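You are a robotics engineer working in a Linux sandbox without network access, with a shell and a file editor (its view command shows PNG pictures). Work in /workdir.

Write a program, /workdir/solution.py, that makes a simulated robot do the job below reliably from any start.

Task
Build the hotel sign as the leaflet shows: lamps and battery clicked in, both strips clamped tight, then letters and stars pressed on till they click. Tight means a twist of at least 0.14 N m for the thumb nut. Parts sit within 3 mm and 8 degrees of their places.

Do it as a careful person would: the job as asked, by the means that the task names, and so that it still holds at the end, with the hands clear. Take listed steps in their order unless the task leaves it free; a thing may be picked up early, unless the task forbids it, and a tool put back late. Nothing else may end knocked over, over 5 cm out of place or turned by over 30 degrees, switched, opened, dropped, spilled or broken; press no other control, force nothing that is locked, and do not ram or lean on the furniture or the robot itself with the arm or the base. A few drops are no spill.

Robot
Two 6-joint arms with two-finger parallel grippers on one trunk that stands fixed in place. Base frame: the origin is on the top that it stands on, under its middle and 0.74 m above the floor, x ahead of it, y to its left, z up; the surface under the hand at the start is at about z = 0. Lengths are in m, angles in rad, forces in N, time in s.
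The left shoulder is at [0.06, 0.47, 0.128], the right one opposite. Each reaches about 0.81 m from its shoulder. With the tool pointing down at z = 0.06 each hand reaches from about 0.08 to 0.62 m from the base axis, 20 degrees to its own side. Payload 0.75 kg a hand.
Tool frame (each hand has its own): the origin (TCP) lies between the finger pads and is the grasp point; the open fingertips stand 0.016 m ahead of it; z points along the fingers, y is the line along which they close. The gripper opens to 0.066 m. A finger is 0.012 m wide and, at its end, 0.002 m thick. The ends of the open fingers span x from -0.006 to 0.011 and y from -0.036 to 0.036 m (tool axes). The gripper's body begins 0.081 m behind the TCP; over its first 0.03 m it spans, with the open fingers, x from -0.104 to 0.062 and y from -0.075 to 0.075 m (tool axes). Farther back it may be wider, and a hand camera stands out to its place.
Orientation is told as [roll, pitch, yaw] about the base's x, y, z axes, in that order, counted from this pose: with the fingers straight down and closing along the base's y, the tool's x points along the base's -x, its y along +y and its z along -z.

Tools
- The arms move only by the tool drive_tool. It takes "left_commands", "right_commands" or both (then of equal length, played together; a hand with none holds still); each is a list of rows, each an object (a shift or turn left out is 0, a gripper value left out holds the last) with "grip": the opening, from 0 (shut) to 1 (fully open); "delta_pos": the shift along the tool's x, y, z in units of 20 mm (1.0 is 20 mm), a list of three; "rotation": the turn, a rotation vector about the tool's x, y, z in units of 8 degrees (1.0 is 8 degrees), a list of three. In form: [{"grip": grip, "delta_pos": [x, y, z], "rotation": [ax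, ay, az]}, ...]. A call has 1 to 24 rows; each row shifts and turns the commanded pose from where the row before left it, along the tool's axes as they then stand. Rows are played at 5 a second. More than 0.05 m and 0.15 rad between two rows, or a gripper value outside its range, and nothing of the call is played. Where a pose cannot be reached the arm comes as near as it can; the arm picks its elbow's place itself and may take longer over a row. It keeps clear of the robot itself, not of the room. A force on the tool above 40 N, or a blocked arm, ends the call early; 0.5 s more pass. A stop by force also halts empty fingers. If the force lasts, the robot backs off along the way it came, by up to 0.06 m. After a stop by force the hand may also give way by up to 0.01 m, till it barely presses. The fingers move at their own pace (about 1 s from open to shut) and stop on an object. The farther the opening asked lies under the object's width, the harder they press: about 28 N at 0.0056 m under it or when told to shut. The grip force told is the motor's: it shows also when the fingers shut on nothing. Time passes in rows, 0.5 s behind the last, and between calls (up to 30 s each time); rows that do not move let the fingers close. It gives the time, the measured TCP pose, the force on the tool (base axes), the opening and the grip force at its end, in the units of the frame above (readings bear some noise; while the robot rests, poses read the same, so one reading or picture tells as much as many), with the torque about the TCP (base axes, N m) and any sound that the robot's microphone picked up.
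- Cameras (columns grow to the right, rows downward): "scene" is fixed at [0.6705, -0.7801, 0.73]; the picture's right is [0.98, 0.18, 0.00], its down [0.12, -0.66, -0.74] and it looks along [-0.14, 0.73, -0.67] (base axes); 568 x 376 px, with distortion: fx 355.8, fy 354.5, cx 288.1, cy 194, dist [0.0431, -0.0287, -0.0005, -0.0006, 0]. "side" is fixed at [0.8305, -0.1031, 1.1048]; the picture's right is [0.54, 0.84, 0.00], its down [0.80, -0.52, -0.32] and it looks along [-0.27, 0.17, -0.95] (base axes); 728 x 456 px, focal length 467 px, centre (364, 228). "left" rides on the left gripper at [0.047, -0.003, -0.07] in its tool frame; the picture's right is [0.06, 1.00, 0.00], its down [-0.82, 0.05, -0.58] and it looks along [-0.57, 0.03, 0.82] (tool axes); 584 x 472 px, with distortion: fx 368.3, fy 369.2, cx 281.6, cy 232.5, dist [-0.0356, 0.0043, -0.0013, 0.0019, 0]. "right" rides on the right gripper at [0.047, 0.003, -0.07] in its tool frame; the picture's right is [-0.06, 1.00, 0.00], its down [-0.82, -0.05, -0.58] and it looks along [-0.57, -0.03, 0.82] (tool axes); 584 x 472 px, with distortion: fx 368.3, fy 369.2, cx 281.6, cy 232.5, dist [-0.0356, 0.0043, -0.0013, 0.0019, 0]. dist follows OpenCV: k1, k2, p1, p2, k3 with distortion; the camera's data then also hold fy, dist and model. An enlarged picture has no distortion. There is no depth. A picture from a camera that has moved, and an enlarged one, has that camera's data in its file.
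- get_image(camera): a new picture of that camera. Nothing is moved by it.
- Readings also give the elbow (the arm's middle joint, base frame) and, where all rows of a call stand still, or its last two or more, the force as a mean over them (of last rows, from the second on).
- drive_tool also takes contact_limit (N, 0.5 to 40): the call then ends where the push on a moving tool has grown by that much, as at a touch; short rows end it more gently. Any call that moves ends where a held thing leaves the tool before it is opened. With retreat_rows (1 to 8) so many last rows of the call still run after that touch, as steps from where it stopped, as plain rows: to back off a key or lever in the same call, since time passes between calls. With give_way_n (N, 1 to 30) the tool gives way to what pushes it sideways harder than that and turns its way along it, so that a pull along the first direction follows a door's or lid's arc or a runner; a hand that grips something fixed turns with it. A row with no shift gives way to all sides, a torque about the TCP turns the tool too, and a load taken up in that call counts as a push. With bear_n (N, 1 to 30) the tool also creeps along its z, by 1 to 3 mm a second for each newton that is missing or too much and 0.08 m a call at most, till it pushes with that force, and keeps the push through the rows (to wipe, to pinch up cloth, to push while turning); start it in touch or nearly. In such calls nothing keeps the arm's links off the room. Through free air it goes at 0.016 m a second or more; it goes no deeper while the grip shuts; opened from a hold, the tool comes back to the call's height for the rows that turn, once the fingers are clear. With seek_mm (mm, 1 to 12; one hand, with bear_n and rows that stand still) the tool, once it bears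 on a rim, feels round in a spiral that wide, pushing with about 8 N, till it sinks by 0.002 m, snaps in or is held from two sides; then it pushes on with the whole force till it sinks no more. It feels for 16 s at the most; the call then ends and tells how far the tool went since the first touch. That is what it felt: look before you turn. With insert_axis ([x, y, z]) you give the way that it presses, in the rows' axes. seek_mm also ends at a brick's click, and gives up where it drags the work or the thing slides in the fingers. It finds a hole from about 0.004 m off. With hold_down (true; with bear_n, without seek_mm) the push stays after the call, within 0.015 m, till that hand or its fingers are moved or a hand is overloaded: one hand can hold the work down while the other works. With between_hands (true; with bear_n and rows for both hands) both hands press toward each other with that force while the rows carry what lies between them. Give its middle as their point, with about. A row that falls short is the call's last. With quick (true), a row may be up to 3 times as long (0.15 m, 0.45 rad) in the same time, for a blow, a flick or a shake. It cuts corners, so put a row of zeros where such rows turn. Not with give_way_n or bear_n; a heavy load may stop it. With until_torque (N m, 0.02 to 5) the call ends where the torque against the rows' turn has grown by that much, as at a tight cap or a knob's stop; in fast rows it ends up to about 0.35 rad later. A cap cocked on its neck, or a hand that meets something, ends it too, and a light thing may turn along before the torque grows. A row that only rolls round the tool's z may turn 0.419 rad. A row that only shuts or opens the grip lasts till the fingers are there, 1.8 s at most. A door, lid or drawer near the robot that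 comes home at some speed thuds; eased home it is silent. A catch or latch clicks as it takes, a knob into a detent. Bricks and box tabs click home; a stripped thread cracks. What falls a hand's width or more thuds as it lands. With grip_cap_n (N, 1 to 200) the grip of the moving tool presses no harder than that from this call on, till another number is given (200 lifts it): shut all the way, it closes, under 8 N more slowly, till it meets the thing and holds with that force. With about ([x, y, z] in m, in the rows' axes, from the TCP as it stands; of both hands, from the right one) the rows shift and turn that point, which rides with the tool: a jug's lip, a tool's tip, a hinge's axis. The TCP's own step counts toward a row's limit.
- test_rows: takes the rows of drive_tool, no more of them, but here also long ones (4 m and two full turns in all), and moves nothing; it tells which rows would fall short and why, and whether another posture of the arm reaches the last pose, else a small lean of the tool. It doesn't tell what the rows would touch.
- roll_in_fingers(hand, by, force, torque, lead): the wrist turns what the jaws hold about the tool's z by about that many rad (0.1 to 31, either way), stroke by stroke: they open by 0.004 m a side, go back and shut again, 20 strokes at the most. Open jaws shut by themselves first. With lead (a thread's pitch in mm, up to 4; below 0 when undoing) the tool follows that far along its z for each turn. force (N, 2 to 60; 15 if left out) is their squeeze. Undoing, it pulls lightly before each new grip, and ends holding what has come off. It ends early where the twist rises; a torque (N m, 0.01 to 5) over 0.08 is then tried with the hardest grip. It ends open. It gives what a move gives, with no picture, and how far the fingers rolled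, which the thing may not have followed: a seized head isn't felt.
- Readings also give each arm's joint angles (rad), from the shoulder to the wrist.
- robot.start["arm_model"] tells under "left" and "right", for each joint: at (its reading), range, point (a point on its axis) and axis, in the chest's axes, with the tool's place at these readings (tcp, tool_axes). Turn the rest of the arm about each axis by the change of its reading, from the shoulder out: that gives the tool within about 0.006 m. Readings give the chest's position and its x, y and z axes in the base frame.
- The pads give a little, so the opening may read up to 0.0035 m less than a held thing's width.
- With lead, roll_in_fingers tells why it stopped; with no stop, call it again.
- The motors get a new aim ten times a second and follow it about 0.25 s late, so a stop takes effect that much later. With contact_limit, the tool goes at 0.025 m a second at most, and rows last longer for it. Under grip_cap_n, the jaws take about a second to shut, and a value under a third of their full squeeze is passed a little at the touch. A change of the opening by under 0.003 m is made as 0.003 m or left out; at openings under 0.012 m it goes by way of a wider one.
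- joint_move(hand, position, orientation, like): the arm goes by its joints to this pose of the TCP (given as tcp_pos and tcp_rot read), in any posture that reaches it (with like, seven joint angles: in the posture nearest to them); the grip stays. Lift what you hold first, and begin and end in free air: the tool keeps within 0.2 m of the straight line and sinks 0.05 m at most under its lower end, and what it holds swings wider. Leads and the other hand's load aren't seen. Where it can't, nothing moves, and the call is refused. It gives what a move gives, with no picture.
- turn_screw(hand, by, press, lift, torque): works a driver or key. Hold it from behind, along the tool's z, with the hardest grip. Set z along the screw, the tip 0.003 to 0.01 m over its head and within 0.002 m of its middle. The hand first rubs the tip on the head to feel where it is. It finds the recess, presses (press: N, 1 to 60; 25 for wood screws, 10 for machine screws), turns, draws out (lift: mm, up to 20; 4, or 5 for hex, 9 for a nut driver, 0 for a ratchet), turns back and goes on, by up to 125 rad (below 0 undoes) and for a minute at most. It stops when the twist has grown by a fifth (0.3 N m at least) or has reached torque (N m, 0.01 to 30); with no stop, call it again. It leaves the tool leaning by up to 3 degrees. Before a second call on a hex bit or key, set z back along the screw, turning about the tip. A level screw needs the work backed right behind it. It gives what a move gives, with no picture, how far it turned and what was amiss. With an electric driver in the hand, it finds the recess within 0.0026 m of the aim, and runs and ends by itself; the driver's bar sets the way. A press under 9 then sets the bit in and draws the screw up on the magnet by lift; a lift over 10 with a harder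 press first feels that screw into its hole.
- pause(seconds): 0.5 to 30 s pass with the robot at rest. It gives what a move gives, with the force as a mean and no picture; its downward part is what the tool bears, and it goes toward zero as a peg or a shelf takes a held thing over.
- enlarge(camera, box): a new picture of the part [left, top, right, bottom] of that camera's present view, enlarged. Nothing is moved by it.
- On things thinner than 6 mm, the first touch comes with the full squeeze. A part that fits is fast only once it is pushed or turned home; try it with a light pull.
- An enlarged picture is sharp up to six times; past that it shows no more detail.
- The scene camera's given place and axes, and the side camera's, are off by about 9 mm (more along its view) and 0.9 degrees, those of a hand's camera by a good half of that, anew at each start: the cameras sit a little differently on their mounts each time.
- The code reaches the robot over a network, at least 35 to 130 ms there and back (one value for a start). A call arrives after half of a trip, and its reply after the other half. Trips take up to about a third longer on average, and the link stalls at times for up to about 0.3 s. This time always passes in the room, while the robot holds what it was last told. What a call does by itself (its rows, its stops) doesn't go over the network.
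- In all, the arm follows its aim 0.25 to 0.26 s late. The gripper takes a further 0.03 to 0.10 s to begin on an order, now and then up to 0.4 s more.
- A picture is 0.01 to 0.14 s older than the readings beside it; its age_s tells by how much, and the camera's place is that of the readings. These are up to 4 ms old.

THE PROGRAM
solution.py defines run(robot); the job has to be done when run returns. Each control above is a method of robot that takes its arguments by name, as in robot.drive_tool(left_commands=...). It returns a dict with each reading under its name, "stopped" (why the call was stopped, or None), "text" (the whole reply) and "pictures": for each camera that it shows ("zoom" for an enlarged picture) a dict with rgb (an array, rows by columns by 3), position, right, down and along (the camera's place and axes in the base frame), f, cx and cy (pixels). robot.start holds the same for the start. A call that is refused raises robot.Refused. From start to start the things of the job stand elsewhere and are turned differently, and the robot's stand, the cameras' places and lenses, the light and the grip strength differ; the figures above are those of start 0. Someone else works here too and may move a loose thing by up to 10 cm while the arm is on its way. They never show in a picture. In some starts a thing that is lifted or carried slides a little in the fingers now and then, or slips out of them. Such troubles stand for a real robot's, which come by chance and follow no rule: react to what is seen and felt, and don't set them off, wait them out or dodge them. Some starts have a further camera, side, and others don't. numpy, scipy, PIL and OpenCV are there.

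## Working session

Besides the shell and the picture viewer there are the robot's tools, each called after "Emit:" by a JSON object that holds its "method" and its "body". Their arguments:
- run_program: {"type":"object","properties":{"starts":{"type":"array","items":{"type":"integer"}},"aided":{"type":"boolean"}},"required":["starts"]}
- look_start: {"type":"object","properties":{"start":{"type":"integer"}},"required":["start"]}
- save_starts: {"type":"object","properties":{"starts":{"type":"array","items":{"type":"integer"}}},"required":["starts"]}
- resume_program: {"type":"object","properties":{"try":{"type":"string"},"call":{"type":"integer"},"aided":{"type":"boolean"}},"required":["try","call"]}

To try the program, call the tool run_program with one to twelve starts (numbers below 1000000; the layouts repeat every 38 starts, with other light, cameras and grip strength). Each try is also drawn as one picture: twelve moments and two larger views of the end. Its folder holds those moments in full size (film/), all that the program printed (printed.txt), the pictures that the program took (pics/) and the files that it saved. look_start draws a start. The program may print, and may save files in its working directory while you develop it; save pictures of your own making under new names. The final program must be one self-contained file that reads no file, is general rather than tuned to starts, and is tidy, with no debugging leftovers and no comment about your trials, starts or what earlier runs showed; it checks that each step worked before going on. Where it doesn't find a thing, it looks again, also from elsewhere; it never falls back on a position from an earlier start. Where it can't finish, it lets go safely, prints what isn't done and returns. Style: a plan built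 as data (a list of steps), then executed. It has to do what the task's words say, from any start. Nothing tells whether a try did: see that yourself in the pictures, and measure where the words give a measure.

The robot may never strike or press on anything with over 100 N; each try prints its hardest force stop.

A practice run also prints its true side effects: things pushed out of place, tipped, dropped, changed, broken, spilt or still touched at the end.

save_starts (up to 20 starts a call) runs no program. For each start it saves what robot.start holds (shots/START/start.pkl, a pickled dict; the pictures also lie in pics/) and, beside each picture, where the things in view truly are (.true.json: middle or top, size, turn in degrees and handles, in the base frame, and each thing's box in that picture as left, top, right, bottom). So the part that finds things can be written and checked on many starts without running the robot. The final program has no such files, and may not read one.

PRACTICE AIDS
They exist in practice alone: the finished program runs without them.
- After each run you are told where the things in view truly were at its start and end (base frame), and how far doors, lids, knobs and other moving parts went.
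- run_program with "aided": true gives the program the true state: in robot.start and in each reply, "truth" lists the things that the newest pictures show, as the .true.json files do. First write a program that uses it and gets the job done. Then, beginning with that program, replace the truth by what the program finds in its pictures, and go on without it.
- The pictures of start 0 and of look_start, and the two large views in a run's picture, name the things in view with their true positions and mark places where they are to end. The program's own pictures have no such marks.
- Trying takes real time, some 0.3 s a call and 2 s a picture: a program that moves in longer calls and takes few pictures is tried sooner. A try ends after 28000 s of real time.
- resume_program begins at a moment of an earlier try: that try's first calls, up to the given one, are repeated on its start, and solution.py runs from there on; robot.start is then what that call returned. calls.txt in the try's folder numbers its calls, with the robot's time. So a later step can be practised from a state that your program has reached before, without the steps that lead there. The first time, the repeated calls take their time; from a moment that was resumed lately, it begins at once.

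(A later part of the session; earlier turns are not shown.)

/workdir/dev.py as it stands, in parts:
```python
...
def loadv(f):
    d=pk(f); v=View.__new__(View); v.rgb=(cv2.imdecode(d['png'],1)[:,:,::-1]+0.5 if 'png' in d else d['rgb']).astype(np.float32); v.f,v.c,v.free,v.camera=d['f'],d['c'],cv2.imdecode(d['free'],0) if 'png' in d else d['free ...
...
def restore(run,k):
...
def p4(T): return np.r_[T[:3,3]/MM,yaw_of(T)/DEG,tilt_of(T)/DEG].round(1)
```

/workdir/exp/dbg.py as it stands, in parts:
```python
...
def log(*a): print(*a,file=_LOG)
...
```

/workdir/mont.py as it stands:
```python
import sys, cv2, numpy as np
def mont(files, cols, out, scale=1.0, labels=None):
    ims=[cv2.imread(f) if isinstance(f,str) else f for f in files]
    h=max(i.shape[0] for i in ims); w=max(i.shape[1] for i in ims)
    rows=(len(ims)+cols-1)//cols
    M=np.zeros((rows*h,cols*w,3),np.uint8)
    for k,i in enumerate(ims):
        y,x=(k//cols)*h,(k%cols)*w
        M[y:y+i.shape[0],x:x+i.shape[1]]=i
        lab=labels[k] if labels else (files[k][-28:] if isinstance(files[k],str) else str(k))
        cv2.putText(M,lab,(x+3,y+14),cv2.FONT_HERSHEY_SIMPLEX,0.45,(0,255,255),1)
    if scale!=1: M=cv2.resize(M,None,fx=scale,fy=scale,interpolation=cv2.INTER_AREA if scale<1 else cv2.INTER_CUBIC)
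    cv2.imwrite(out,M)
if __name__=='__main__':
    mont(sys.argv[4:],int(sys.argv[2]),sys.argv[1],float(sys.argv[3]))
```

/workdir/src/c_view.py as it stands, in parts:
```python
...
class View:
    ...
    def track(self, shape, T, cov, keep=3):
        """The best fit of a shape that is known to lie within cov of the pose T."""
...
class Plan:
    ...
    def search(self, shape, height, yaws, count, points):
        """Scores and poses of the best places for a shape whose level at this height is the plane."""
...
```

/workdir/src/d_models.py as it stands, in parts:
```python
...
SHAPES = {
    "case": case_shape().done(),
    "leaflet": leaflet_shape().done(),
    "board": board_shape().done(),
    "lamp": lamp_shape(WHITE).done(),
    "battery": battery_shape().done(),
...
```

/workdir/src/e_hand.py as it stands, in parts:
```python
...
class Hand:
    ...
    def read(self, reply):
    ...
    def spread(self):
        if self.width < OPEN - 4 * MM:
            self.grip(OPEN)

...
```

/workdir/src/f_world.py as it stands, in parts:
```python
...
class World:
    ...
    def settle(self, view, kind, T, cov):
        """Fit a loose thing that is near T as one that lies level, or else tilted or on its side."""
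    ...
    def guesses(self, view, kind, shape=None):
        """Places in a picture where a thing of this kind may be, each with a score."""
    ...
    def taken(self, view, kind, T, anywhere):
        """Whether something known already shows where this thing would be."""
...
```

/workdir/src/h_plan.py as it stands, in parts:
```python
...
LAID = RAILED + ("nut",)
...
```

```bash
cd /workdir; awk '/^STEP 9 /,/TROUBLE in fetch/' runs/027_start8/log.txt | cut -c1-230 | head -70
```

```text
STEP 9 lay on the star strip call 302 t 361.4 cpu 56 MB 239
  route star strip [ 530 -424   17 -180    0] ('right', 'lean', -28, 'open', 65, 'tip', [-2, 0, 2], 'elbow 1.76')
     r jump #303 t 364.6 tip [ 496.7 -422.3   90.1] dq [ -651  -456   678  -316  -522 -2033] lag [ -4 -34   1   0  -8  -5] F [ 8.6  3.1 -1.4] Mz -0.08 w 65.3 0.0  
  thing 0.96 [ 529.1 -423.6   17.3  179.3    0.3] change [ 1.4 -0.6  0.  -0.  -0.5 -0.7] v100
     r glide #305 t 365.9 tip [ 527.1 -423.2   45.7] dq [ -11  164  -58  -21 -102   28] lag [ -4   5 -19  -2  -7  -1] F [-6.5 -1.   0.8] Mz -0.03 w 65.3 0.1  
  thing 0.94 [ 529.  -424.2   17.5  179.3    0.2] change [ 0.1  0.6  0.2  0.   0.  -0. ] v101
     r glide #307 t 367.2 tip [ 528.9 -423.3   17.2] dq [  0  61  23 -28 -83  33] lag [-5 -1  1  1 -9 -7] F [0.4 0.3 3.8] Mz -0.04 w 65.3 0.0  
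     r inch #308 t 368.3 tip [ 528.7 -424.4   17.3] dq [ 0  2 -7 -7 15  0] lag [  0 -23 -16  -1   1   2] F [-1.9 -1.  -4.5] Mz 0.04 w 65.3 0.0  
     r inch #309 t 369.4 tip [ 531.  -424.3   19.7] dq [ 0  0 -9  0  6  0] lag [  0 -21 -16   6   6  -7] F [-2.3 -0.5 -2.7] Mz 0.09 w 65.3 0.1  
     r grip #310 t 370.9 tip [ 531.3 -424.6   21.1] dq [-1 -2 -3  4  5 -7] lag [  1 -19 -13   2   1   0] F [-2.3 -0.4 -0.7] Mz -0.01 w 49.2 27.1  
     r glide #311 t 372.6 tip [ 503.9 -425.3  110.2] dq [   7 -228  -20   52  248  -57] lag [  7 -42 -12  -4   2   7] F [ 0.2 -1.2 -6.7] Mz 0.08 w 49.2 26.8  
  load 0.85 K [ 5.8  0.  17.8] v102
  onward 1.7 ([473, -53, 22, -88, 0], 'SEAT', 'lean', -27, 'elbow 0.98') tip [-0.5  0.   2.8] firm [0.]
     r jump #313 t 375.0 tip [477.6 -82.8  99.8] dq [  480   518  -754   526   443 -1287] lag [ 14  -2 -34   9  17 -23] F [8.3 5.1 0.2] Mz 0.08 w 6.3 0.1 stopped (right hand): the held thing left the tool; the commanded pose is no
!!! TROUBLE in see_load the star strip has slipped out of the fingers v103
     r grip #314 t 376.3 tip [478.  -83.1  96.5] dq [  0   0  11   0 -14   0] lag [ 14  -2 -45   9  31 -23] F [8.6 6.6 0.8] Mz 0.05 w 22.1 0.1  
     r jump #315 t 377.6 tip [ 410.6 -121.6  107.5] dq [ 169  -44  -32 -405  356  545] lag [  3 -42 -17  -4  10   4] F [ 1.3  0.6 -4.7] Mz 0.0 w 22.1 0.1  
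     r grip #316 t 379.1 tip [ 410.4 -121.8  109. ] dq [ 3  0 -5 -7  7  3] lag [  0 -42 -12   3   3   1] F [ 0.  -0.4 -4.3] Mz 0.03 w 66.0 0.1  
   case 0.74 [440.2 -54.5   0.  -88.3   0.1] err [-1.8  0.1 -0.4  5.1  0.3  5.7] v104
     r jump #318 t 380.7 tip [ 446.3 -158.4  124.2] dq [-103   -1  -54    1   59 -104] lag [ -3 -41 -22   5  13  -3] F [ 0.4  1.  -4.5] Mz -0.03 w 66.0 0.0  
  find {'star strip': 1} 
  find {'star strip': 1} 
  shots v105
     r jump #320 t 386.7 tip [468.7 -91.3  98.2] dq [  245   -62   326  -586  -574 -1309] lag [  2 -44  -4  -1   2 -12] F [ 7.2 10.3 -0.5] Mz -0.16 w 66.0 0.0  
  find {'star strip': 1} 
  find {'star strip': 1} 
  shots v106
     r jump #322 t 389.8 tip [ 468.5 -155.2   89.8] dq [-323   39 -164  730  306  925] lag [ -5  -6 -11  11   0   3] F [-9.2 -6.9 -0.6] Mz 0.02 w 66.0 0.0  
  find {'star strip': 1} 
  find {'star strip': 1} 
  shots v107
     r jump #324 t 395.2 tip [477.8 -92.3 127.4] dq [  281   -18    -8  -583  -150 -1105] lag [  1 -45  -3  -2  -4  -6] F [7.6 9.3 0.1] Mz -0.14 w 66.0 0.0  
  find {'star strip': 1} 
  find {'star strip': 1} 
  shots v108
     r jump #326 t 397.3 tip [ 409.8 -131.8  112.8] dq [-112   -1  -46  439  347 1309] lag [ -2 -34 -14   5   3   7] F [-1.3 -2.3 -4.6] Mz 0.04 w 66.0 0.0  
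  find {'star strip': 1} 
  find {'star strip': 1} 
  shots v109
     r jump #328 t 399.7 tip [529.  -74.3 146.3] dq [   30    33   -29  -366  -533 -1642] lag [  3  -3 -15  -9  -1  -1] F [-6.  -7.5 -0.4] Mz -0.14 w 66.0 0.1  
  find {'star strip': 1} 
  find {'star strip': 1} 
  shots v110
     r jump #330 t 401.3 tip [ 477.3 -201.3  117.8] dq [-196  -75   85  295  451  179] lag [ -6 -43  -2   8  12   1] F [9.5 8.3 0.9] Mz 0.06 w 66.0 0.1  
  find {'star strip': 1} 
  find {'star strip': 1} 
  shots v111
     r jump #332 t 403.5 tip [ 537.3 -189.5  143.4] dq [  84    0   12 -384 -241  218] lag [  2 -16  -2  -7  -6   2] F [2.3 2.6 3. ] Mz -0.1 w 66.0 0.1  
  find {'star strip': 1} 
  find {'star strip': 1} 
  shots v112
     r jump #334 t 406.1 tip [ 372.8 -449.8  218.6] dq [-623 -594  449  454  424 1814] lag [ -4 -31   2   6   3   2] F [7.1 0.7 2.3] Mz 0.05 w 66.0 0.1  
     l jump #335 t 407.7 tip [407.6 138.9 148.8] dq [-696  583 -535    2  -53  564] lag [ -6   1 -21   1   0   1] F [-7.6  7.5 -2.9] Mz 0.01 w 22.1 0.1  
     l grip #336 t 409.2 tip [408.2 135.7 148.7] dq [ -4   7 -11   0   0   0] lag [ -2  -6 -10   1   0   1] F [-7.9  8.1 -3.4] Mz 0.01 w 65.7 0.1  
  find {'star strip': 1} 
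  find {'star strip': 1} 
  shots v113
     l jump #338 t 411.2 tip [372.1 449.3 221.8] dq [ 700 -590  546    3   51 -557] lag [  3 -29   3  -2   3  -8] F [ 7.9 -1.1  3.3] Mz -0.01 w 65.7 0.0  
     r jump #339 t 412.8 tip [ 519.8 -336.3  145.6] dq [  435   630  -518  -492    14 -1063] lag [  3  -4 -12  -8   2   0] F [-10.   -5.9  -3. ] Mz 0.07 w 66.0 0.0  
  find {'star strip': 1} 
  find {'star strip': 1} 
  shots v114
     r jump #341 t 414.4 tip [ 543.9 -360.9  133.4] dq [-234    4  -60  399  -75 -253] lag [ -5  -3 -16  11  -2  -9] F [-10.7  -3.2  -2.2] Mz -0.01 w 66.0 0.0  
  find {'star strip': 1} 
  find {'star strip': 1} 
  shots v115
     r jump #343 t 418.1 tip [ 531.8 -422.2  131.7] dq [  61  -65  208 -419  -59  131] lag [  3 -43   2  -8  -3   4] F [10.9  3.8  0.1] Mz -0.09 w 66.0 0.0  
  find {'star strip': 1} 
  find {'star strip': 1} 
  shots v116
```

View /workdir/runs/027_start8/film.png

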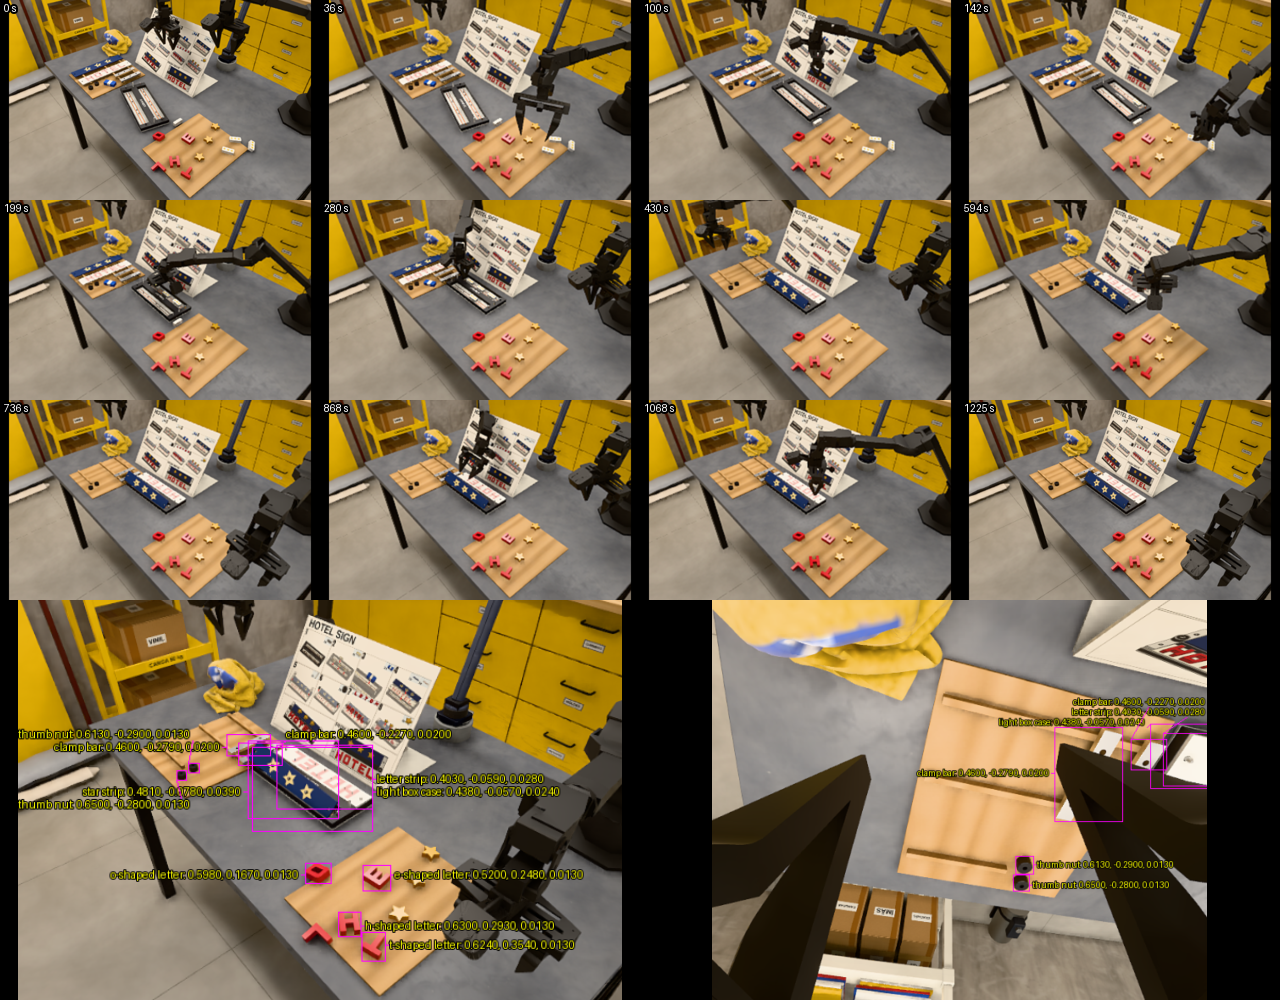

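```bash
cd /workdir && export PYTHONPATH=$PYTHONPATH:. && python3 mont.py tmp/m.png 2 1 runs/027_start8/v10[4567]*.jpg && cat > tmp/t27.py <<'EOF'
from dev import *
b=restore('027_start8',9); w=b.world
w.things=[t for t in w.things if t.kind!='star strip']
for n in (105,106,107,108,109,110):
    v,poses=loadv(glob.glob('runs/027_start8/v%03d*.pkl'%n)[0])
    print(n)
    for s,T in w.guesses(v,'star strip')[:3]:
        f=w.settle(v,'star strip',T,spread((3,3,8),0))
        g=v.track(SHAPES['star strip'],f.pose,spread((3,3,8),(10,3,2)),3)
        print('  %.2f'%s,p4(T),'%.2f/%.2f'%(f.support,f.share),p4(f.pose),'%.2f/%.2f'%(g.support,g.share),p4(g.pose),w.taken(v,'star strip',T,True))
EOF
python3 tmp/t27.py
```

```text
105
  0.45 [478. -56.  14. -88.   0.] 0.27/1.00 [470.6 -61.4  23.4 -88.2   0.7] 0.27/1.01 [470.4 -61.5  23.7 -88.3   1.1] False
  0.42 [474.   8.  14. -88.   0.] 0.28/1.00 [469.   -7.7  22.8 -88.4   0.6] 0.28/1.00 [468.9  -8.   23.3 -88.4   0.9] False
  0.39 [454. -52.  14.  92.   0.] 0.32/1.00 [456.  -54.4  17.5  91.7   0.3] 0.32/1.00 [456.  -54.4  17.4  91.7   0.5] False
106
  0.36 [474. -72.  14. -88.   0.] 0.33/0.69 [472.3 -72.8  19.5 -88.3   0.9] 0.36/0.69 [474.1 -72.3  14.1 -88.5  12.3] False
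  0.32 [ 478. -132.   14.  -88.    0.] 0.29/0.71 [ 477.  -131.     4.8  -88.4    0.1] 0.33/0.70 [ 478.9 -135.7   -0.6  -88.4   11. ] False
  0.29 [474. -16.  14. -88.   0.] 0.37/0.55 [469.4 -18.7  25.7 -88.6   0.5] 0.37/0.55 [469.4 -18.8  26.3 -88.8   2.5] False
107
  0.43 [476. -48.  14. -88.   0.] 0.26/0.92 [472.8 -53.   16.4 -88.3   0.1] 0.29/0.93 [471.3 -56.4  23.2 -88.7   3. ] False
  0.39 [484.   0.  14. -88.   0.] 0.25/1.00 [485.9  -5.   17.1 -88.4   0.8] 0.30/1.01 [485.7  -4.9  20.4 -88.5   5.6] False
  0.38 [448.  -8.  14. -88.   0.] 0.27/1.00 [451.8 -30.8   5.6 -88.4   0.2] 0.27/1.00 [451.7 -30.8   5.5 -88.4   0.4] False
108
  0.38 [478. -76.  14. -84.   0.] 0.37/0.73 [471.5 -77.7  27.  -88.2   0.1] 0.37/0.73 [471.6 -79.2  26.7 -88.2   1. ] False
  0.37 [ 482. -136.   14.  -84.    0.] 0.32/0.69 [ 473.2 -132.7   27.1  -88.2    0. ] 0.33/0.69 [ 473.1 -132.4   26.8  -88.2    4.5] False
  0.32 [474. -12.  14. -84.   0.] 0.36/0.57 [469.7 -17.3  27.1 -88.3   0.2] 0.36/0.56 [469.6 -17.5  27.5 -88.2   2.3] False
109
  0.38 [458. -22.  14.  92.   0.] 0.32/0.94 [453.5 -34.3  35.3  91.9   0.8] 0.31/0.91 [451.2 -35.5  57.3  91.7   9.8] False
  0.32 [458. -94.  14.  92.   0.] 0.31/0.81 [457.9 -95.5  15.5  91.8   1.1] 0.29/0.82 [458.3 -95.5  14.2  91.8   7.4] False
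  0.29 [354. -50.  14.  92.   0.] 0.33/0.85 [355.1 -59.5  24.7  91.8   0.6] 0.37/0.94 [354.4 -59.3  23.1  91.7   8.5] False
110
  0.49 [476. -74.  14. -88.   0.] 0.43/0.71 [476.7 -73.9  14.1 -88.6   1.2] 0.46/0.70 [478.7 -74.7  23.1 -87.5  10.2] False
  0.44 [ 476. -138.   14.  -88.    0.] 0.46/0.63 [ 478.1 -134.1   15.3  -88.6    1.2] 0.50/0.61 [ 478.8 -134.1   17.7  -87.9    4. ] False
  0.38 [472. -14.  14. -88.   0.] 0.41/0.64 [474.5 -13.9  11.2 -88.3   1.2] 0.42/0.72 [473.8 -13.8   7.1 -88.    4.8] False
```

View /workdir/tmp/m.png

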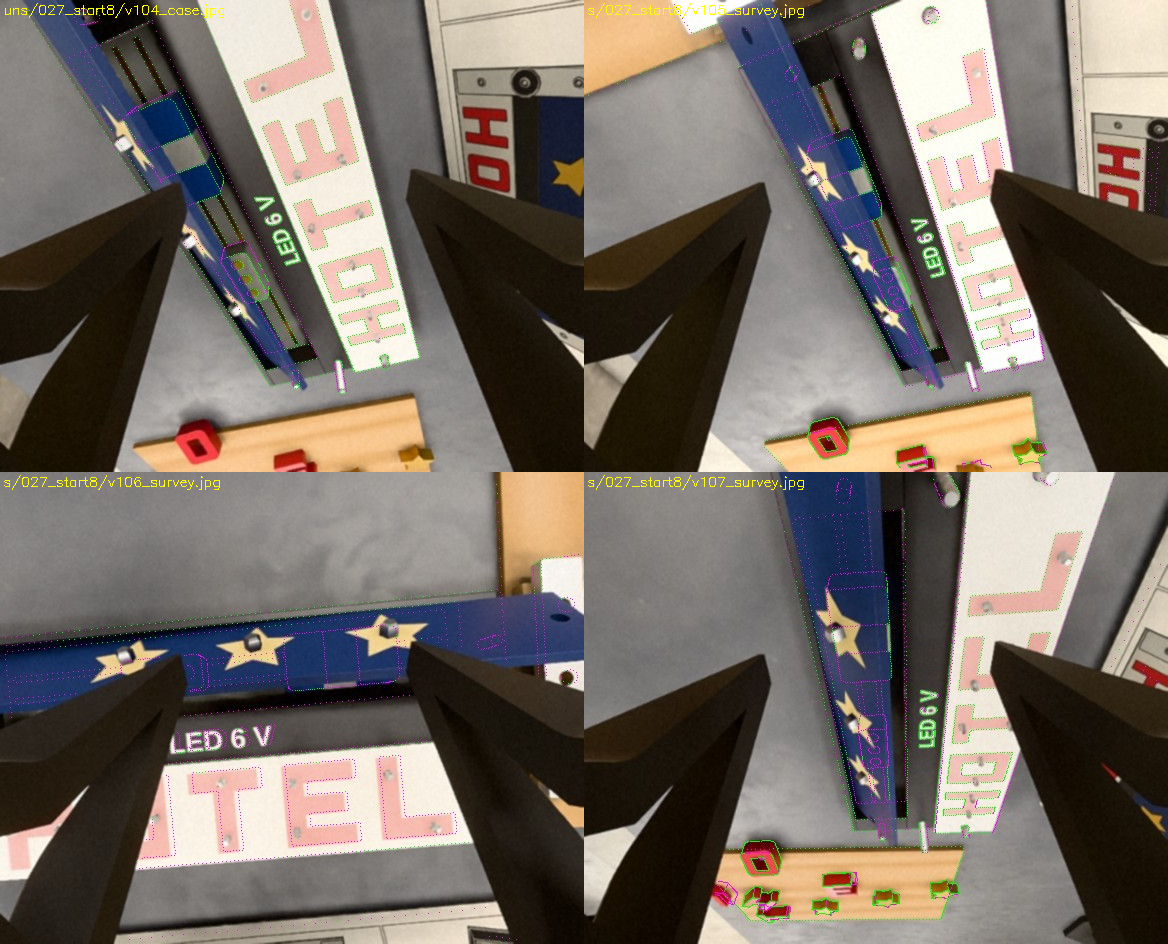

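```bash
cd /workdir && for f in runs/02[0-7]_start*/log.txt; do grep -n "held thing left\|slipped out" $f | grep -B1 -A0 "" | cut -c1-210 | sed "s|^|$(dirname $f | cut -c6-) |"; done; ls -d runs/02[0-7]_start* | wc -l
```

```text
020_start37 24:     l glide #74 t 97.5 tip [468.   81.5  28.6] dq [   13    73  -152  -315   -30 -1446] lag [  0 -25  -4   0   0   0] F [-0.3 -0.5 -0.4] Mz -0.01 w 0.0 26.0 stopped in row 4 (left hand): the held thing left
021_start1 263:     r glide #244 t 274.8 tip [ 607.7 -236.5   74.8] dq [  12  -47 -104    5  155  -22] lag [  0 -25  -4   0   0   0] F [-9.9 -6.  -2.1] Mz 0.01 w 0.0 25.2 stopped in row 3 (right hand): the held thing left
021_start1 264:!!! TROUBLE in see_load the battery has slipped out of the fingers v075
021_start3 430:     l glide #397 t 450.3 tip [301.3 367.1  80.4] dq [  -2 -196 -117   -6  298   13] lag [  0 -20  -4   0   0   0] F [ 0.6  1.2 -0.3] Mz 0.01 w 0.0 23.0 stopped in row 4 (left hand): the held thing left the
021_start3 431:!!! TROUBLE in see_load the bar has slipped out of the fingers v127
021_start5 352:     r jump #343 t 375.7 tip [ 558.7 -246.6   81.9] dq [ 21  -2 -45  63  17 579] lag [  0 -23  -4   0   0   0] F [2.9 1.9 1.1] Mz -0.03 w 0.0 17.2 stopped in row 5 (right hand): the held thing left the tool
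023_start5 497:     r jump #460 t 500.7 tip [ 450.3 -260.7   91.7] dq [ 118   98 -170 -156  243  576] lag [ 137  178 -409  766   16 4084] F [ 5.1  4.7 -0.3] Mz 0.05 w 0.0 23.6 stopped (right hand): the held thing left the
023_start5 499:!!! TROUBLE in put the bar has slipped out of the fingers v147
024_start27 1210:!!! TROUBLE in see_load the star has slipped out of the fingers v311
025_start22 96:!!! TROUBLE in pick the lamp has slipped out of the fingers v026
025_start37 707:     l roll #646 t 746.0 tip [476.1 139.8  41.3] dq [  1  -1   0   2   2 186] lag [  0 -26  -4   0   0   0] F [4.2 0.8 0.9] Mz -0.04 w 0.0 25.8 stopped in row 3 (left hand): the held thing left the tool; th
026_start1 1233:     l glide #1162 t 1370.5 tip [516.1 280.8  60.1] dq [ -5 -94 -15 -89  82 108] lag [  0 -23  -4   0   0   0] F [-1.6  2.7 -1.1] Mz -0.07 w 0.0 23.0 stopped in row 3 (left hand): the held thing left the t
026_start1 1234:!!! TROUBLE in see_load the star has slipped out of the fingers v402
026_start1 1259:     l glide #1184 t 1400.8 tip [429.1 -44.   45.9] dq [ -17  126    2  -16 -118    7] lag [  0 -26  -4   0   0   0] F [-1.6  1.2 -0.1] Mz 0.01 w 0.0 24.9 stopped in row 3 (left hand): the held thing left 
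026_start2 1114:     l jump #1042 t 1339.4 tip [323.8 381.   77.5] dq [ 0 -1 -3  0  2  0] lag [-27 -33  -5  20   9  16] F [ 2.1 -1.2  0.6] Mz 0.07 w 0.0 26.0 stopped (left hand): the held thing left the tool; the commande
026_start2 1115:!!! TROUBLE in put the star has slipped out of the fingers v346
026_start2 1134:!!! TROUBLE in see_load the star has slipped out of the fingers v351
026_start2 1157:     l glide #1078 t 1378.7 tip [309.2 342.   29.8] dq [  14   30  156   11 -194    2] lag [  0 -21  -4   0   0   0] F [ 2.9 -2.   0.6] Mz 0.02 w 0.0 26.8 stopped in row 3 (left hand): the held thing left 
026_start3 302:     r glide #275 t 332.6 tip [ 482.6 -449.   109.5] dq [  -2 -120 -155    0  275    1] lag [  0 -24  -4   0   0   0] F [-3.2 -0.9 -0.1] Mz -0.02 w 0.0 20.9 stopped in row 5 (right hand): the held thing lef
026_start3 303:!!! TROUBLE in see_load the letter strip has slipped out of the fingers v092
026_start8 1098:!!! TROUBLE in see_load the star has slipped out of the fingers v333
027_start19 388:     l jump #352 t 369.0 tip [367.4 129.1  95.2] dq [ 167 -165  206   42   72  689] lag [  3 -41  -5   3  12   4] F [ 0.7 -1.7  0.9] Mz -0.03 w 0.0 25.9 stopped (left hand): the held thing left the tool; th
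027_start19 389:!!! TROUBLE in see_load the bar has slipped out of the fingers v120
027_start8 338:     r jump #313 t 375.0 tip [477.6 -82.8  99.8] dq [  480   518  -754   526   443 -1287] lag [ 14  -2 -34   9  17 -23] F [8.3 5.1 0.2] Mz 0.08 w 6.3 0.1 stopped (right hand): the held thing left the tool; 
027_start8 339:!!! TROUBLE in see_load the star strip has slipped out of the fingers v103
28
```

```bash
cd /workdir && awk '/^STEP 14 /,/TROUBLE in see_thing/' runs/027_start16/log.txt | cut -c1-200 | head -120
```

```text
STEP 14 put on a thumb nut call 515 t 648.9 cpu 83 MB 235
  route nut [ 651 -278    7   12    0] ('right', 'lean', 28, 'open', 37, 'tip', [1, 1, 6], 'elbow 0.99')
     r jump #516 t 651.1 tip [ 634.6 -289.6   76.4] dq [-396   -4   81  311 -506  937] lag [ -4 -44  -4   5   0  11] F [13.3  3.6 -0.4] Mz 0.1 w 32.2 0.0  
     r grip #517 t 652.2 tip [ 634.5 -290.1   76.4] dq [-2  0  0  4  2  4] lag [ -2 -44  -4   1  -2   7] F [ 5.7  1.6 -2.1] Mz -0.02 w 66.1 0.0  
  thing 0.96 [ 638.  -282.5    2.9   12.4    0. ] change [-13.4  -1.8  -4.4  -0.1   0.1  -0.1] v173
  route nut [ 638 -282    3   12    0] ('right', 'lean', 28, 'open', 37, 'tip', [1, 1, 6], 'elbow 1.08')
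     r jump #519 t 653.7 tip [ 622.8 -294.6   72.7] dq [ -3 -40  82   8 -37 -14] lag [ -2 -48   5   3  -8   3] F [13.   2.6  0. ] Mz 0.04 w 66.1 0.1  
  thing 0.94 [ 638.5 -282.6    3.6   12.     1. ] change [ 0.4 -0.2  0.7  0.5 -0.8 -0.4] v174
     r glide #521 t 655.0 tip [ 636.  -282.6   34.6] dq [  16   85   -9   25 -101  -11] lag [  2  -1 -18   6 -11  -4] F [-11.1  -3.1   0.5] Mz 0.05 w 66.1 0.1  
  thing 0.95 [ 638.6 -282.7    2.9   11.9    0. ] change [ 0.  -0.2 -0.8 -0.5  0.8 -0.1] v175
     r grip #523 t 656.3 tip [ 637.2 -282.    34.6] dq [ 1  2 -2  0 -5  0] lag [  1  -3 -16   6  -6  -4] F [-9.1 -3.   0.8] Mz 0.04 w 37.1 0.1  
     r glide #524 t 657.4 tip [ 637.9 -283.     6. ] dq [  0  46  14  10 -49 -17] lag [ 4 -1 -9 -4  0  5] F [2.3 0.1 6.9] Mz 0.08 w 37.1 0.2  
     r inch #525 t 658.3 tip [ 638.5 -281.6    6.4] dq [ 2  0  0  2 -5 -2] lag [ -2 -24 -22   4   6   0] F [-4.2 -0.9 -2. ] Mz -0.04 w 37.1 0.0  
     r inch #526 t 659.3 tip [ 639.4 -281.1    8.9] dq [ 0  0 -9 -2  9  0] lag [  0 -24 -17  -5   3   8] F [-4.4 -0.8 -1.4] Mz -0.05 w 37.1 0.1  
     r grip #527 t 660.5 tip [ 638.8 -281.1    8.7] dq [0 0 0 0 3 0] lag [  0 -24 -17  -5   0   8] F [-5.4 -1.3 -0.7] Mz -0.05 w 20.7 32.7  
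     r glide #528 t 661.8 tip [ 627.1 -292.4   73.5] dq [ -17 -131    7  -28  122   30] lag [ -2 -51   4  -4   7   8] F [12.2  3.7  0. ] Mz -0.05 w 20.7 33.2  
  load 0.87 K [ 1.5 -0.3 21.6] v176
  onward 4.4 ([413, 40, 27, 69, 0], 'REST', 'lean', 20, 'elbow 0.65') tip [ 0.3 -0.   6.6] firm [0.]
     r jump #530 t 663.6 tip [415.3  22.9 115.1] dq [ 637  192 -525  -52  498 -224] lag [  2 -11  -9   1  -2  -6] F [-11.4 -13.   -2.5] Mz -0.06 w 20.7 33.3  
     r glide #532 t 665.2 tip [417.   40.1  42.5] dq [  22  111   38   -4 -130  -10] lag [ 6 -7  3  5 -3 -1] F [2.6 3.3 3.1] Mz 0.01 w 20.7 33.2  
     r inch #533 t 666.2 tip [414.5  41.8  46.1] dq [  0   0 -10  14  13   0] lag [  0 -26  -9   3   1   5] F [-6.9 -8.1 -2.3] Mz -0.05 w 20.7 33.1  
     r glide #534 t 667.6 tip [416.1  40.6  33.9] dq [  0   6  28  -7 -35 -16] lag [  6  -7  13  -3 -16   5] F [ 4.5  2.9 13.6] Mz 0.17 w 20.7 32.6  
     r grip #535 t 668.6 tip [416.8  40.2  30.8] dq [  0   0  10  -3 -12   0] lag [ 6 -7  3  0 -4  5] F [2.6 2.  6.7] Mz 0.04 w 36.5 0.0  
     r glide #536 t 669.7 tip [416.4  33.1  71.9] dq [ -7 -44 -56  -9 106  23] lag [ -1 -44 -27  -1   8   4] F [-0.6 -0.5 -4.7] Mz -0.02 w 36.7 0.1  
  route nut [417  40  27  69   0] ('left', 'lean', -8, 'open', 37, 'tip', [0, 0, 5], 'elbow 0.90')
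     r jump #537 t 672.6 tip [ 372.1 -448.6  220.2] dq [ -792  -988   948  -258   258 -2461] lag [ -4 -28  -1   1   7  -3] F [7.9 1.6 2. ] Mz 0.0 w 36.7 0.1  
     l jump #538 t 674.4 tip [413.3  49.2 115.6] dq [-799  763 -723   -8 -178 -211] lag [ -6  -1 -21   1   0  -3] F [-8.3  9.5 -1.9] Mz -0.03 w 65.9 0.1  
  thing 0.89 [416.9  39.2  25.8  69.5   0.6] change [-0.5 -0.4 -1.2 -0.5  0.3  0.8] v177
     l glide #540 t 675.5 tip [417.4  39.2  57.3] dq [  -6   71   70    0 -142  -14] lag [-3 -6 -1  4 -1 -6] F [ 1.1 -0.7  2.5] Mz -0.03 w 65.9 0.0  
  thing 0.86 [415.9  38.1  26.3  70.4   1. ] change [-1.4  0.5  0.5 -0.5  0.   0.8] v178
     l grip #542 t 676.7 tip [417.7  40.1  53.6] dq [-1  4  5  7 -5 -3] lag [ -2 -10  -6  -3   4  -3] F [-0.9  1.4  1.8] Mz -0.02 w 36.9 0.1  
     l glide #543 t 677.7 tip [415.3  38.6  28.8] dq [ -7  16  56   6 -78 -25] lag [ 0 -7 -1 -2 -5  1] F [ 2.4 -1.8  2.8] Mz 0.0 w 36.9 0.1  
     l inch #544 t 678.7 tip [416.2  38.   32.9] dq [  0   0 -14   2  14   0] lag [  0 -28  -5  -3  -8   0] F [-5.1  5.6 -2.7] Mz 0.02 w 36.9 0.0  
     l inch #545 t 679.6 tip [416.3  37.   31.9] dq [ 0  0  4 -3 -9  0] lag [  0 -28   4  -2  -8   0] F [ 6.1 -6.6  1.6] Mz 0.01 w 36.9 0.1  
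     l grip #546 t 680.8 tip [415.2  36.8  29.9] dq [ 0  0  7 -5 -7  2] lag [  0 -28  -3   3  -1  -2] F [ 5.3 -7.4  2.3] Mz 0.0 w 20.9 32.7  
     l glide #547 t 682.0 tip [413.6  39.1  73.7] dq [  0 -42 -74   1 122   2] lag [  0 -55  -6   2  -2  -3] F [ 0.4 -0.6 -4.1] Mz 0.0 w 20.9 33.1  
  load 0.89 K [ 5.5 -0.1 21.7] v179
  onward 0.3 ([443, 87, 35, 99, 0], 'SEAT', 'lean', -13, 'elbow 1.10') tip [ 0.  -0.1  6.4] firm [0.]
     l jump #549 t 683.2 tip [432.2  88.3 109.3] dq [  52 -156  157   96  -42 -461] lag [  5 -45  -1   1   2  -1] F [ 9.  -9.9  1.2] Mz 0.02 w 20.9 32.2  
  sight 0.85 rel [ 3.8 12.  67.3  0.5 -1.   0.2] K [ 5.4 -0.1 21.8] case 0.80 [462.7 -42.7  -0.1  98.1   0.3] v180
     l glide #551 t 684.9 tip [441.9  87.4  74.2] dq [  14   42   46   -3 -106   10] lag [ 5 -2  0 -2 -8  4] F [ 0.7 -2.   3.6] Mz 0.02 w 20.9 33.6  
  sight 0.85 rel [-0.7  2.1 33.7 -0.1  0.1 -0.2] K [ 5.4 -0.1 21.8] case 0.80 [462.3 -41.5  -0.1  98.2   0.1] v181
     l glide #553 t 686.1 tip [442.6  87.5  59.7] dq [  2  19  19   0 -33  -5] lag [ 4 -5  3 -1 -6  0] F [-1.9  0.8  1.8] Mz -0.01 w 20.9 32.8  
  sight 0.86 rel [-0.5  1.2 18.3  0.2 -0.1 -0.1] K [ 5.4 -0.1 21.9] case 0.81 [462.6 -41.5  -0.   98.3   0.1] v182
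     l inch #555 t 687.5 tip [443.7  88.4  57.4] dq [ 0  2  5  8 -9 -3] lag [  0 -31   5   2  -8  -2] F [ 5.5 -6.1  1.7] Mz 0.02 w 20.9 33.1  
  sight 0.86 rel [ 0.1 -0.6 16.7 -0.3 -0.3 -0.1] K [ 5.4 -0.  21.9] case 0.80 [462.1 -41.5  -0.1  98.3   0.1] v183
     l inch #557 t 689.0 tip [443.4  88.5  51.2] dq [  0  -7  38   2 -49  -6] lag [  0 -22   3   0  -8  -2] F [ 5.3 -5.8  6.6] Mz 0.03 w 20.9 33.2  
  sight 0.86 rel [ 0.3  0.   9.1 -0.8  0.6 -0.1] K [ 5.4 -0.  21.8] case 0.78 [462.2 -41.3   0.1  98.3   0.1] v184
     l glide #559 t 690.4 tip [442.4  88.3  49.4] dq [  1   7 -10  -8  12   7] lag [  3   7 -16  -2   5   1] F [-9.2  8.9  4.6] Mz -0.02 w 20.9 33.0  
  sight 0.86 rel [ 0.1 -0.1  9.1 -0.3  0.4 -0.1] K [ 5.4 -0.  21.7] case 0.78 [461.3 -41.6  -0.2  98.2   0.1] v185
     l grip #561 t 692.7 tip [443.1  88.   50.9] dq [ 0  0 -2  1  0  0] lag [  3   7 -14  -3   5   1] F [ 1.6 -1.3  0.9] Mz 0.01 w 36.7 0.0  
     l glide #562 t 693.8 tip [443.4  88.9  77.6] dq [  2 -29 -42  -5  68  13] lag [  1 -47 -11   0   2  -2] F [-0.4  0.  -4.4] Mz -0.01 w 36.7 0.1  
     l grip #563 t 695.0 tip [443.5  89.6  79.9] dq [ 2 -2 -5 -3  9  1] lag [ -1 -45  -6   3  -7  -3] F [-0.4 -0.1 -4.8] Mz 0.04 w 65.9 0.1  
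!!! TROUBLE in see_laid the nut hasn't come down on its seat v186
     l jump #565 t 697.1 tip [372.4 449.  220. ] dq [ 738 -684  461  -88  428  690] lag [  7 -28  -1  -7   7   7] F [ 7.4 -1.3  1.8] Mz -0.01 w 65.9 0.0  
     r jump #566 t 698.7 tip [ 414.7 -110.7  139.6] dq [ 721  697 -698    2    6  -23] lag [  2  -6 -16   0  -3  -5] F [ -9.4 -10.8  -3.3] Mz -0.03 w 36.7 0.2  
     r grip #567 t 699.8 tip [ 416.  -109.2  140.8] dq [ 0  3 -9  1  0 -5] lag [ 2 -9 -7 -1 -3  0] F [ -9.5 -10.1  -3.9] Mz -0.02 w 65.7 0.1  
   case 0.76 [463.6 -42.8   0.   98.    0.1] err [-0.4  0.3 -0.5  1.4  0.5  1. ] v187
     r jump #569 t 702.0 tip [ 372.1 -448.6  221. ] dq [-723 -698  702    4    8   12] lag [ -6 -30   4   2   1   4] F [8.2 1.5 3.3] Mz -0.01 w 65.7 0.1  
     l jump #570 t 703.5 tip [429.6 177.2 155.6] dq [-602  549 -511   -7  -39  661] lag [ -5  -4 -15   0  -2   2] F [-8.4  7.  -3. ] Mz -0.02 w 65.9 0.1  
  find {'nut': 1} 
  shots v188
     l jump #572 t 705.8 tip [454.8  98.4 133.7] dq [-213   23  113  367 -405 1236] lag [-4 -4  0  7 -4  4] F [ 1.4 -0.9  3.5] Mz 0.1 w 65.9 0.2  
  find {'nut': 1} 
  shots v189
     l jump #574 t 707.6 tip [472.5 160.8 100. ] dq [ 307  140 -187 -533  299 -578] lag [  5  -3 -17 -10   9  -5] F [-12.1   6.4  -2. ] Mz 0.03 w 65.9 0.1  
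  find {'nut': 1} 
  shots v190
     l jump #576 t 709.4 tip [444.   98.4 143.1] dq [-352 -175  232  620 -299  508] lag [ -4 -45   3  10  -4   5] F [  6.7 -10.    0.5] Mz 0.09 w 65.9 0.0  
  find {'nut': 1} 
  shots v191
     l jump #578 t 710.8 tip [447.6 132.  139. ] dq [ 206  178 -375 -445  449 -681] lag [  4  -7 -10  -9   3  -3] F [-9.   9.  -3.9] Mz -0.01 w 65.9 0.0  
  find {'nut': 1} 
  shots v192
     l jump #580 t 712.4 tip [410.7 181.  143.6] dq [-156    4   79  412  241 -377] lag [ -4 -45   4  10   6  -7] F [ 9.  -9.4  0.8] Mz -0.07 w 65.9 0.1  
  find {'nut': 1} 
  shots v193
     l jump #582 t 713.9 tip [484.4 131.6 131.3] dq [ 219   75 -189 -447 -280 -605] lag [  2  -8 -11  -7  -6  -6] F [-10.6   8.8  -3.1] Mz 0.01 w 65.9 0.1  
  find {'nut': 1} 
  shots v194
     l jump #584 t 716.0 tip [535.3 189.9 141.8] dq [ -56  -81  201  522 -167 1431] lag [ -4 -49   8  11  -8   2] F [10.2 -8.2  1.6] Mz 0.0 w 65.9 0.1  
  find {'nut': 1} nut 0.62/1.00 [401 106  -1  13  10]
  shots v195
  route nut [401 106  -1  13  10] ('left', 'lean', -10, 'open', 37, 'tip', [0, 0, 4], 'elbow 1.29')
     l jump #586 t 718.0 tip [403.1 116.8  69.4] dq [  -25  -101   324  -639  -180 -1169] lag [ -1 -46   2  -9  -5  -3] F [ 8.6 -7.7 -0.8] Mz -0.06 w 65.9 0.1  
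!!! TROUBLE in see_thing the nut isn't where it was v196
```

```bash
cd /workdir && export PYTHONPATH=$PYTHONPATH:. && python3 mont.py tmp/m.png 3 0.8 runs/027_start16/v18[34569]*.jpg runs/027_start16/v19[0456]*.jpg
```

```text
(no output)
```

View /workdir/tmp/m.png

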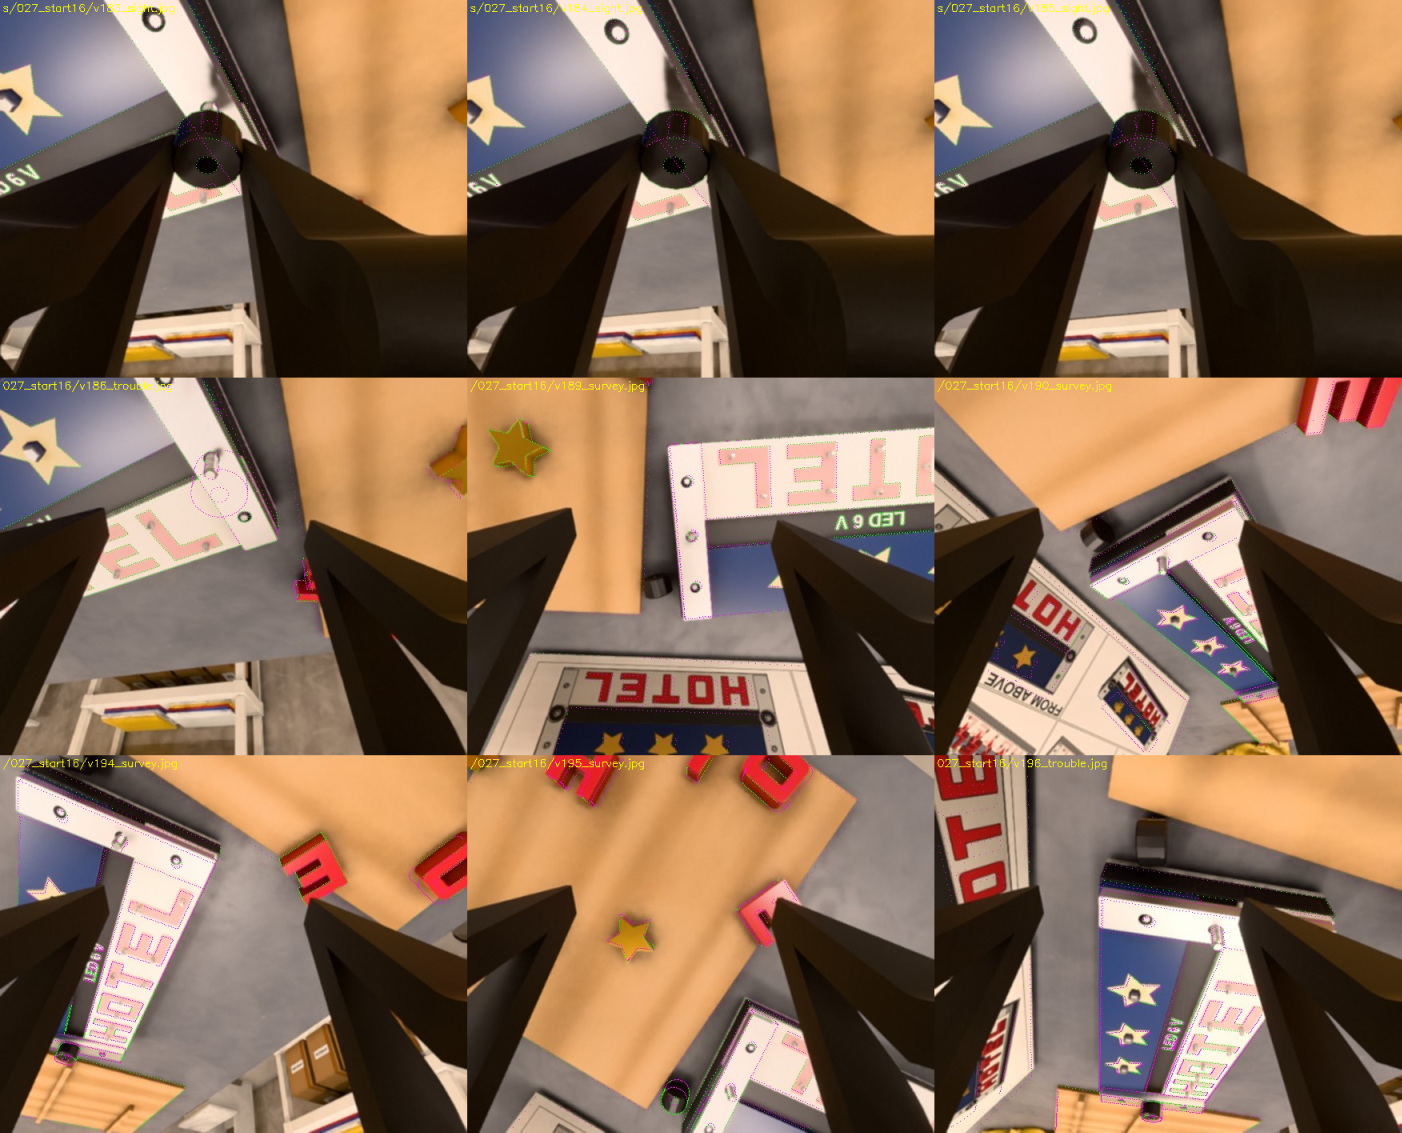

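```bash
cd /workdir && cat > tmp/nuts.py <<'EOF'
import re,glob,sys,numpy as np
def vec(s): return np.array([float(x) for x in s.split()])
for run in sorted(glob.glob('runs/02[5-7]_start*')):
    L=open(run+'/log.txt').read().split('\n'); on=False; out=''
    for i,l in enumerate(L):
        if l.startswith('STEP'):
            if out: print(run[5:],out)
            on='thumb nut' in l; out=''
        if not on: continue
        if l.startswith('  thing'): z=vec(re.search(r'\[(.*?)\]',l)[1])[2]
        if l.startswith('  load'):
            tip=vec(re.search(r'tip \[(.*?)\]',L[i-2])[1])[2]
            t=vec(re.search(r'tip \[(.*?)\]',L[i+1])[1]) if 'onward' in L[i+1] else [0,0,0]
            lean=re.search(r"'lean', (-?\d+)",L[i+1]); 
            out+=' | %s pick %.1f fit %.1f (%+.1f) lean %s %s'%(L[i-1].split()[0],tip-z,t[2],t[2]-tip+z,lean and lean[1],'REST' if 'REST' in L[i+1] else '')
        if l.startswith('  sight'):
            r=vec(re.search(r'rel \[(.*?)\]',l)[1])
            if r[2]<14 and not L[i+1].split()[1:2]==['glide']: out+=' (%.1f %.1f %.1f)'%tuple(r[:3])
        if l.startswith('  laid'): out+=' LAID %.1f'%vec(re.search(r'rel \[(.*?)\]',l)[1])[2]
        if 'TROUBLE' in l: out+=' !!'
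EOF
python3 tmp/nuts.py | cut -c1-420
```

```text
025_start1  | r pick 3.2 fit 3.9 (+0.7) lean -5 REST | l pick 5.1 fit 4.0 (-1.1) lean -13  (0.7 0.2 9.6) (1.1 1.0 9.7) (1.9 0.3 9.6) (-1.7 -0.8 12.6) (1.3 0.3 9.6) (-1.3 -1.9 13.4) (-1.0 0.7 7.7) LAID 3.5
025_start22  | r pick 4.6 fit 4.2 (-0.4) lean -13  (0.4 -0.3 9.1) LAID 4.6
025_start22  | r pick 5.2 fit 4.6 (-0.6) lean 16  (-1.2 -0.1 6.0) LAID 4.1
025_start37  | r pick 6.4 fit 7.6 (+1.2) lean 21  (0.9 1.1 9.9) (-0.2 0.2 7.6) LAID 4.6
025_start37  | r pick 4.8 fit 4.7 (-0.1) lean 35 REST | l pick 4.7 fit 6.8 (+2.1) lean -13  (-1.1 -0.3 8.6) LAID 1.5
025_start5  | r pick 3.3 fit 4.8 (+1.5) lean 36 REST | l pick 4.2 fit 4.5 (+0.3) lean 24  (-2.3 -0.2 10.1) (1.3 -0.6 13.8) (-1.1 0.2 9.8) (2.0 -1.0 12.6) (-1.2 0.4 9.7) (1.1 -0.9 13.6) (1.2 -0.7 4.0) LAID 4.4
025_start5  | r pick 5.0 fit 4.8 (-0.2) lean 21  (-0.9 0.3 5.6) LAID 5.4
026_start0  | r pick 6.6 fit 6.9 (+0.3) lean 21 REST | l pick 5.2 fit 3.8 (-1.4) lean 20  (0.5 -0.4 5.0) LAID 4.9
026_start0  | r pick 4.6 fit 4.4 (-0.2) lean 21  (-0.2 -0.0 4.0) LAID 3.6
026_start1  !! | r pick 5.7 fit 5.6 (-0.1) lean 37  (2.0 0.3 13.8) (-1.4 -0.2 12.0) (0.2 0.9 5.2) LAID 4.6
026_start1  | r pick 4.6 fit 4.1 (-0.5) lean 19  (1.0 0.7 7.0) LAID 4.9
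026_start2  | r pick 3.9 fit 4.0 (+0.1) lean -19 REST | l pick 4.9 fit 4.5 (-0.4) lean 20  (-0.8 0.9 2.9) LAID 2.3
026_start2  | r pick 3.1 fit 3.7 (+0.6) lean 15  (-0.7 -0.3 3.3) LAID 3.5
026_start3  | r pick 3.7 fit 3.1 (-0.6) lean 15  (0.2 -0.8 6.3) LAID 5.4
026_start3  | r pick 3.6 fit 4.2 (+0.6) lean -13  (-0.5 1.4 10.7) (-0.6 1.5 10.8) (1.4 -0.3 3.8) LAID 4.7
026_start30  | r pick 4.1 fit 4.1 (-0.0) lean 22  (-0.1 -0.1 4.3) LAID 4.8
026_start30  | r pick 3.8 fit 5.2 (+1.4) lean 34  (0.3 0.3 5.5) LAID 5.7
026_start8  !! | r pick 5.9 fit 6.6 (+0.7) lean 15 REST | l pick 4.8 fit 4.5 (-0.3) lean 16  (0.8 -1.0 3.8) LAID 3.5
026_start8  | r pick 5.3 fit 6.2 (+0.9) lean 23  (0.2 -0.2 6.7) LAID 6.5
027_start0  | r pick 6.4 fit 4.9 (-1.5) lean -25 REST | l pick 5.8 fit 4.8 (-1.0) lean 29  (-0.9 0.6 13.8) (0.9 -0.1 6.0) LAID 4.8
027_start0  | r pick 4.8 fit 4.3 (-0.5) lean 22  (-0.6 -0.3 7.2) LAID 1.4
027_start15  | r pick 4.4 fit 4.8 (+0.4) lean 27  (0.4 -0.1 3.9) LAID 4.5
027_start15  | r pick 3.7 fit 3.5 (-0.2) lean 14  (2.6 -0.3 10.9) (2.7 -0.4 10.9) (2.1 -0.3 10.9) (2.2 -0.4 11.0) (2.0 0.3 10.9) (2.2 0.3 10.9) (3.6 0.7 11.1) (3.8 0.6 11.2) (0.5 -1.9 11.2) (0.6 -1.9 11.2) (-2.8 1.4 13.6) (1.1 -0.5 10.9) (1.3 -0.6 10.9) (4.2 -0.7 11.3) (4.3 -0.8 11.3) (0.6 -1.9 11.1) (0.6 -1.9 11.2) (3.4 0.5 11.0) (3.4 0.5 11.0) (1.4 -1.5 11.1) (1.7 -1.6 11.4) (-2.7 1.9 13.3) !! | r pick 3.4 fit 3.8 
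027_start16  | r pick 3.4 fit 4.3 (+0.9) lean -13  (-0.5 -0.1 9.1) (1.1 0.1 3.6) LAID 3.8
027_start19  | r pick 8.0 fit 7.8 (-0.2) lean 21  (-0.2 -0.1 4.7) LAID 4.1
027_start19  | r pick 5.4 fit 5.9 (+0.5) lean 37  (0.5 -0.4 10.1) (1.2 0.6 4.3) LAID 4.5
027_start7  | r pick 6.6 fit 9.7 (+3.1) lean 25 REST | r pick 3.6 fit 6.5 (+2.9) lean -4  (-0.4 -1.4 2.7) LAID 4.1
027_start7  | r pick 4.0 fit 3.8 (-0.2) lean 22 REST | l pick 3.1 fit 3.7 (+0.6) lean -13  (-0.1 -0.8 5.0) LAID 5.5
```

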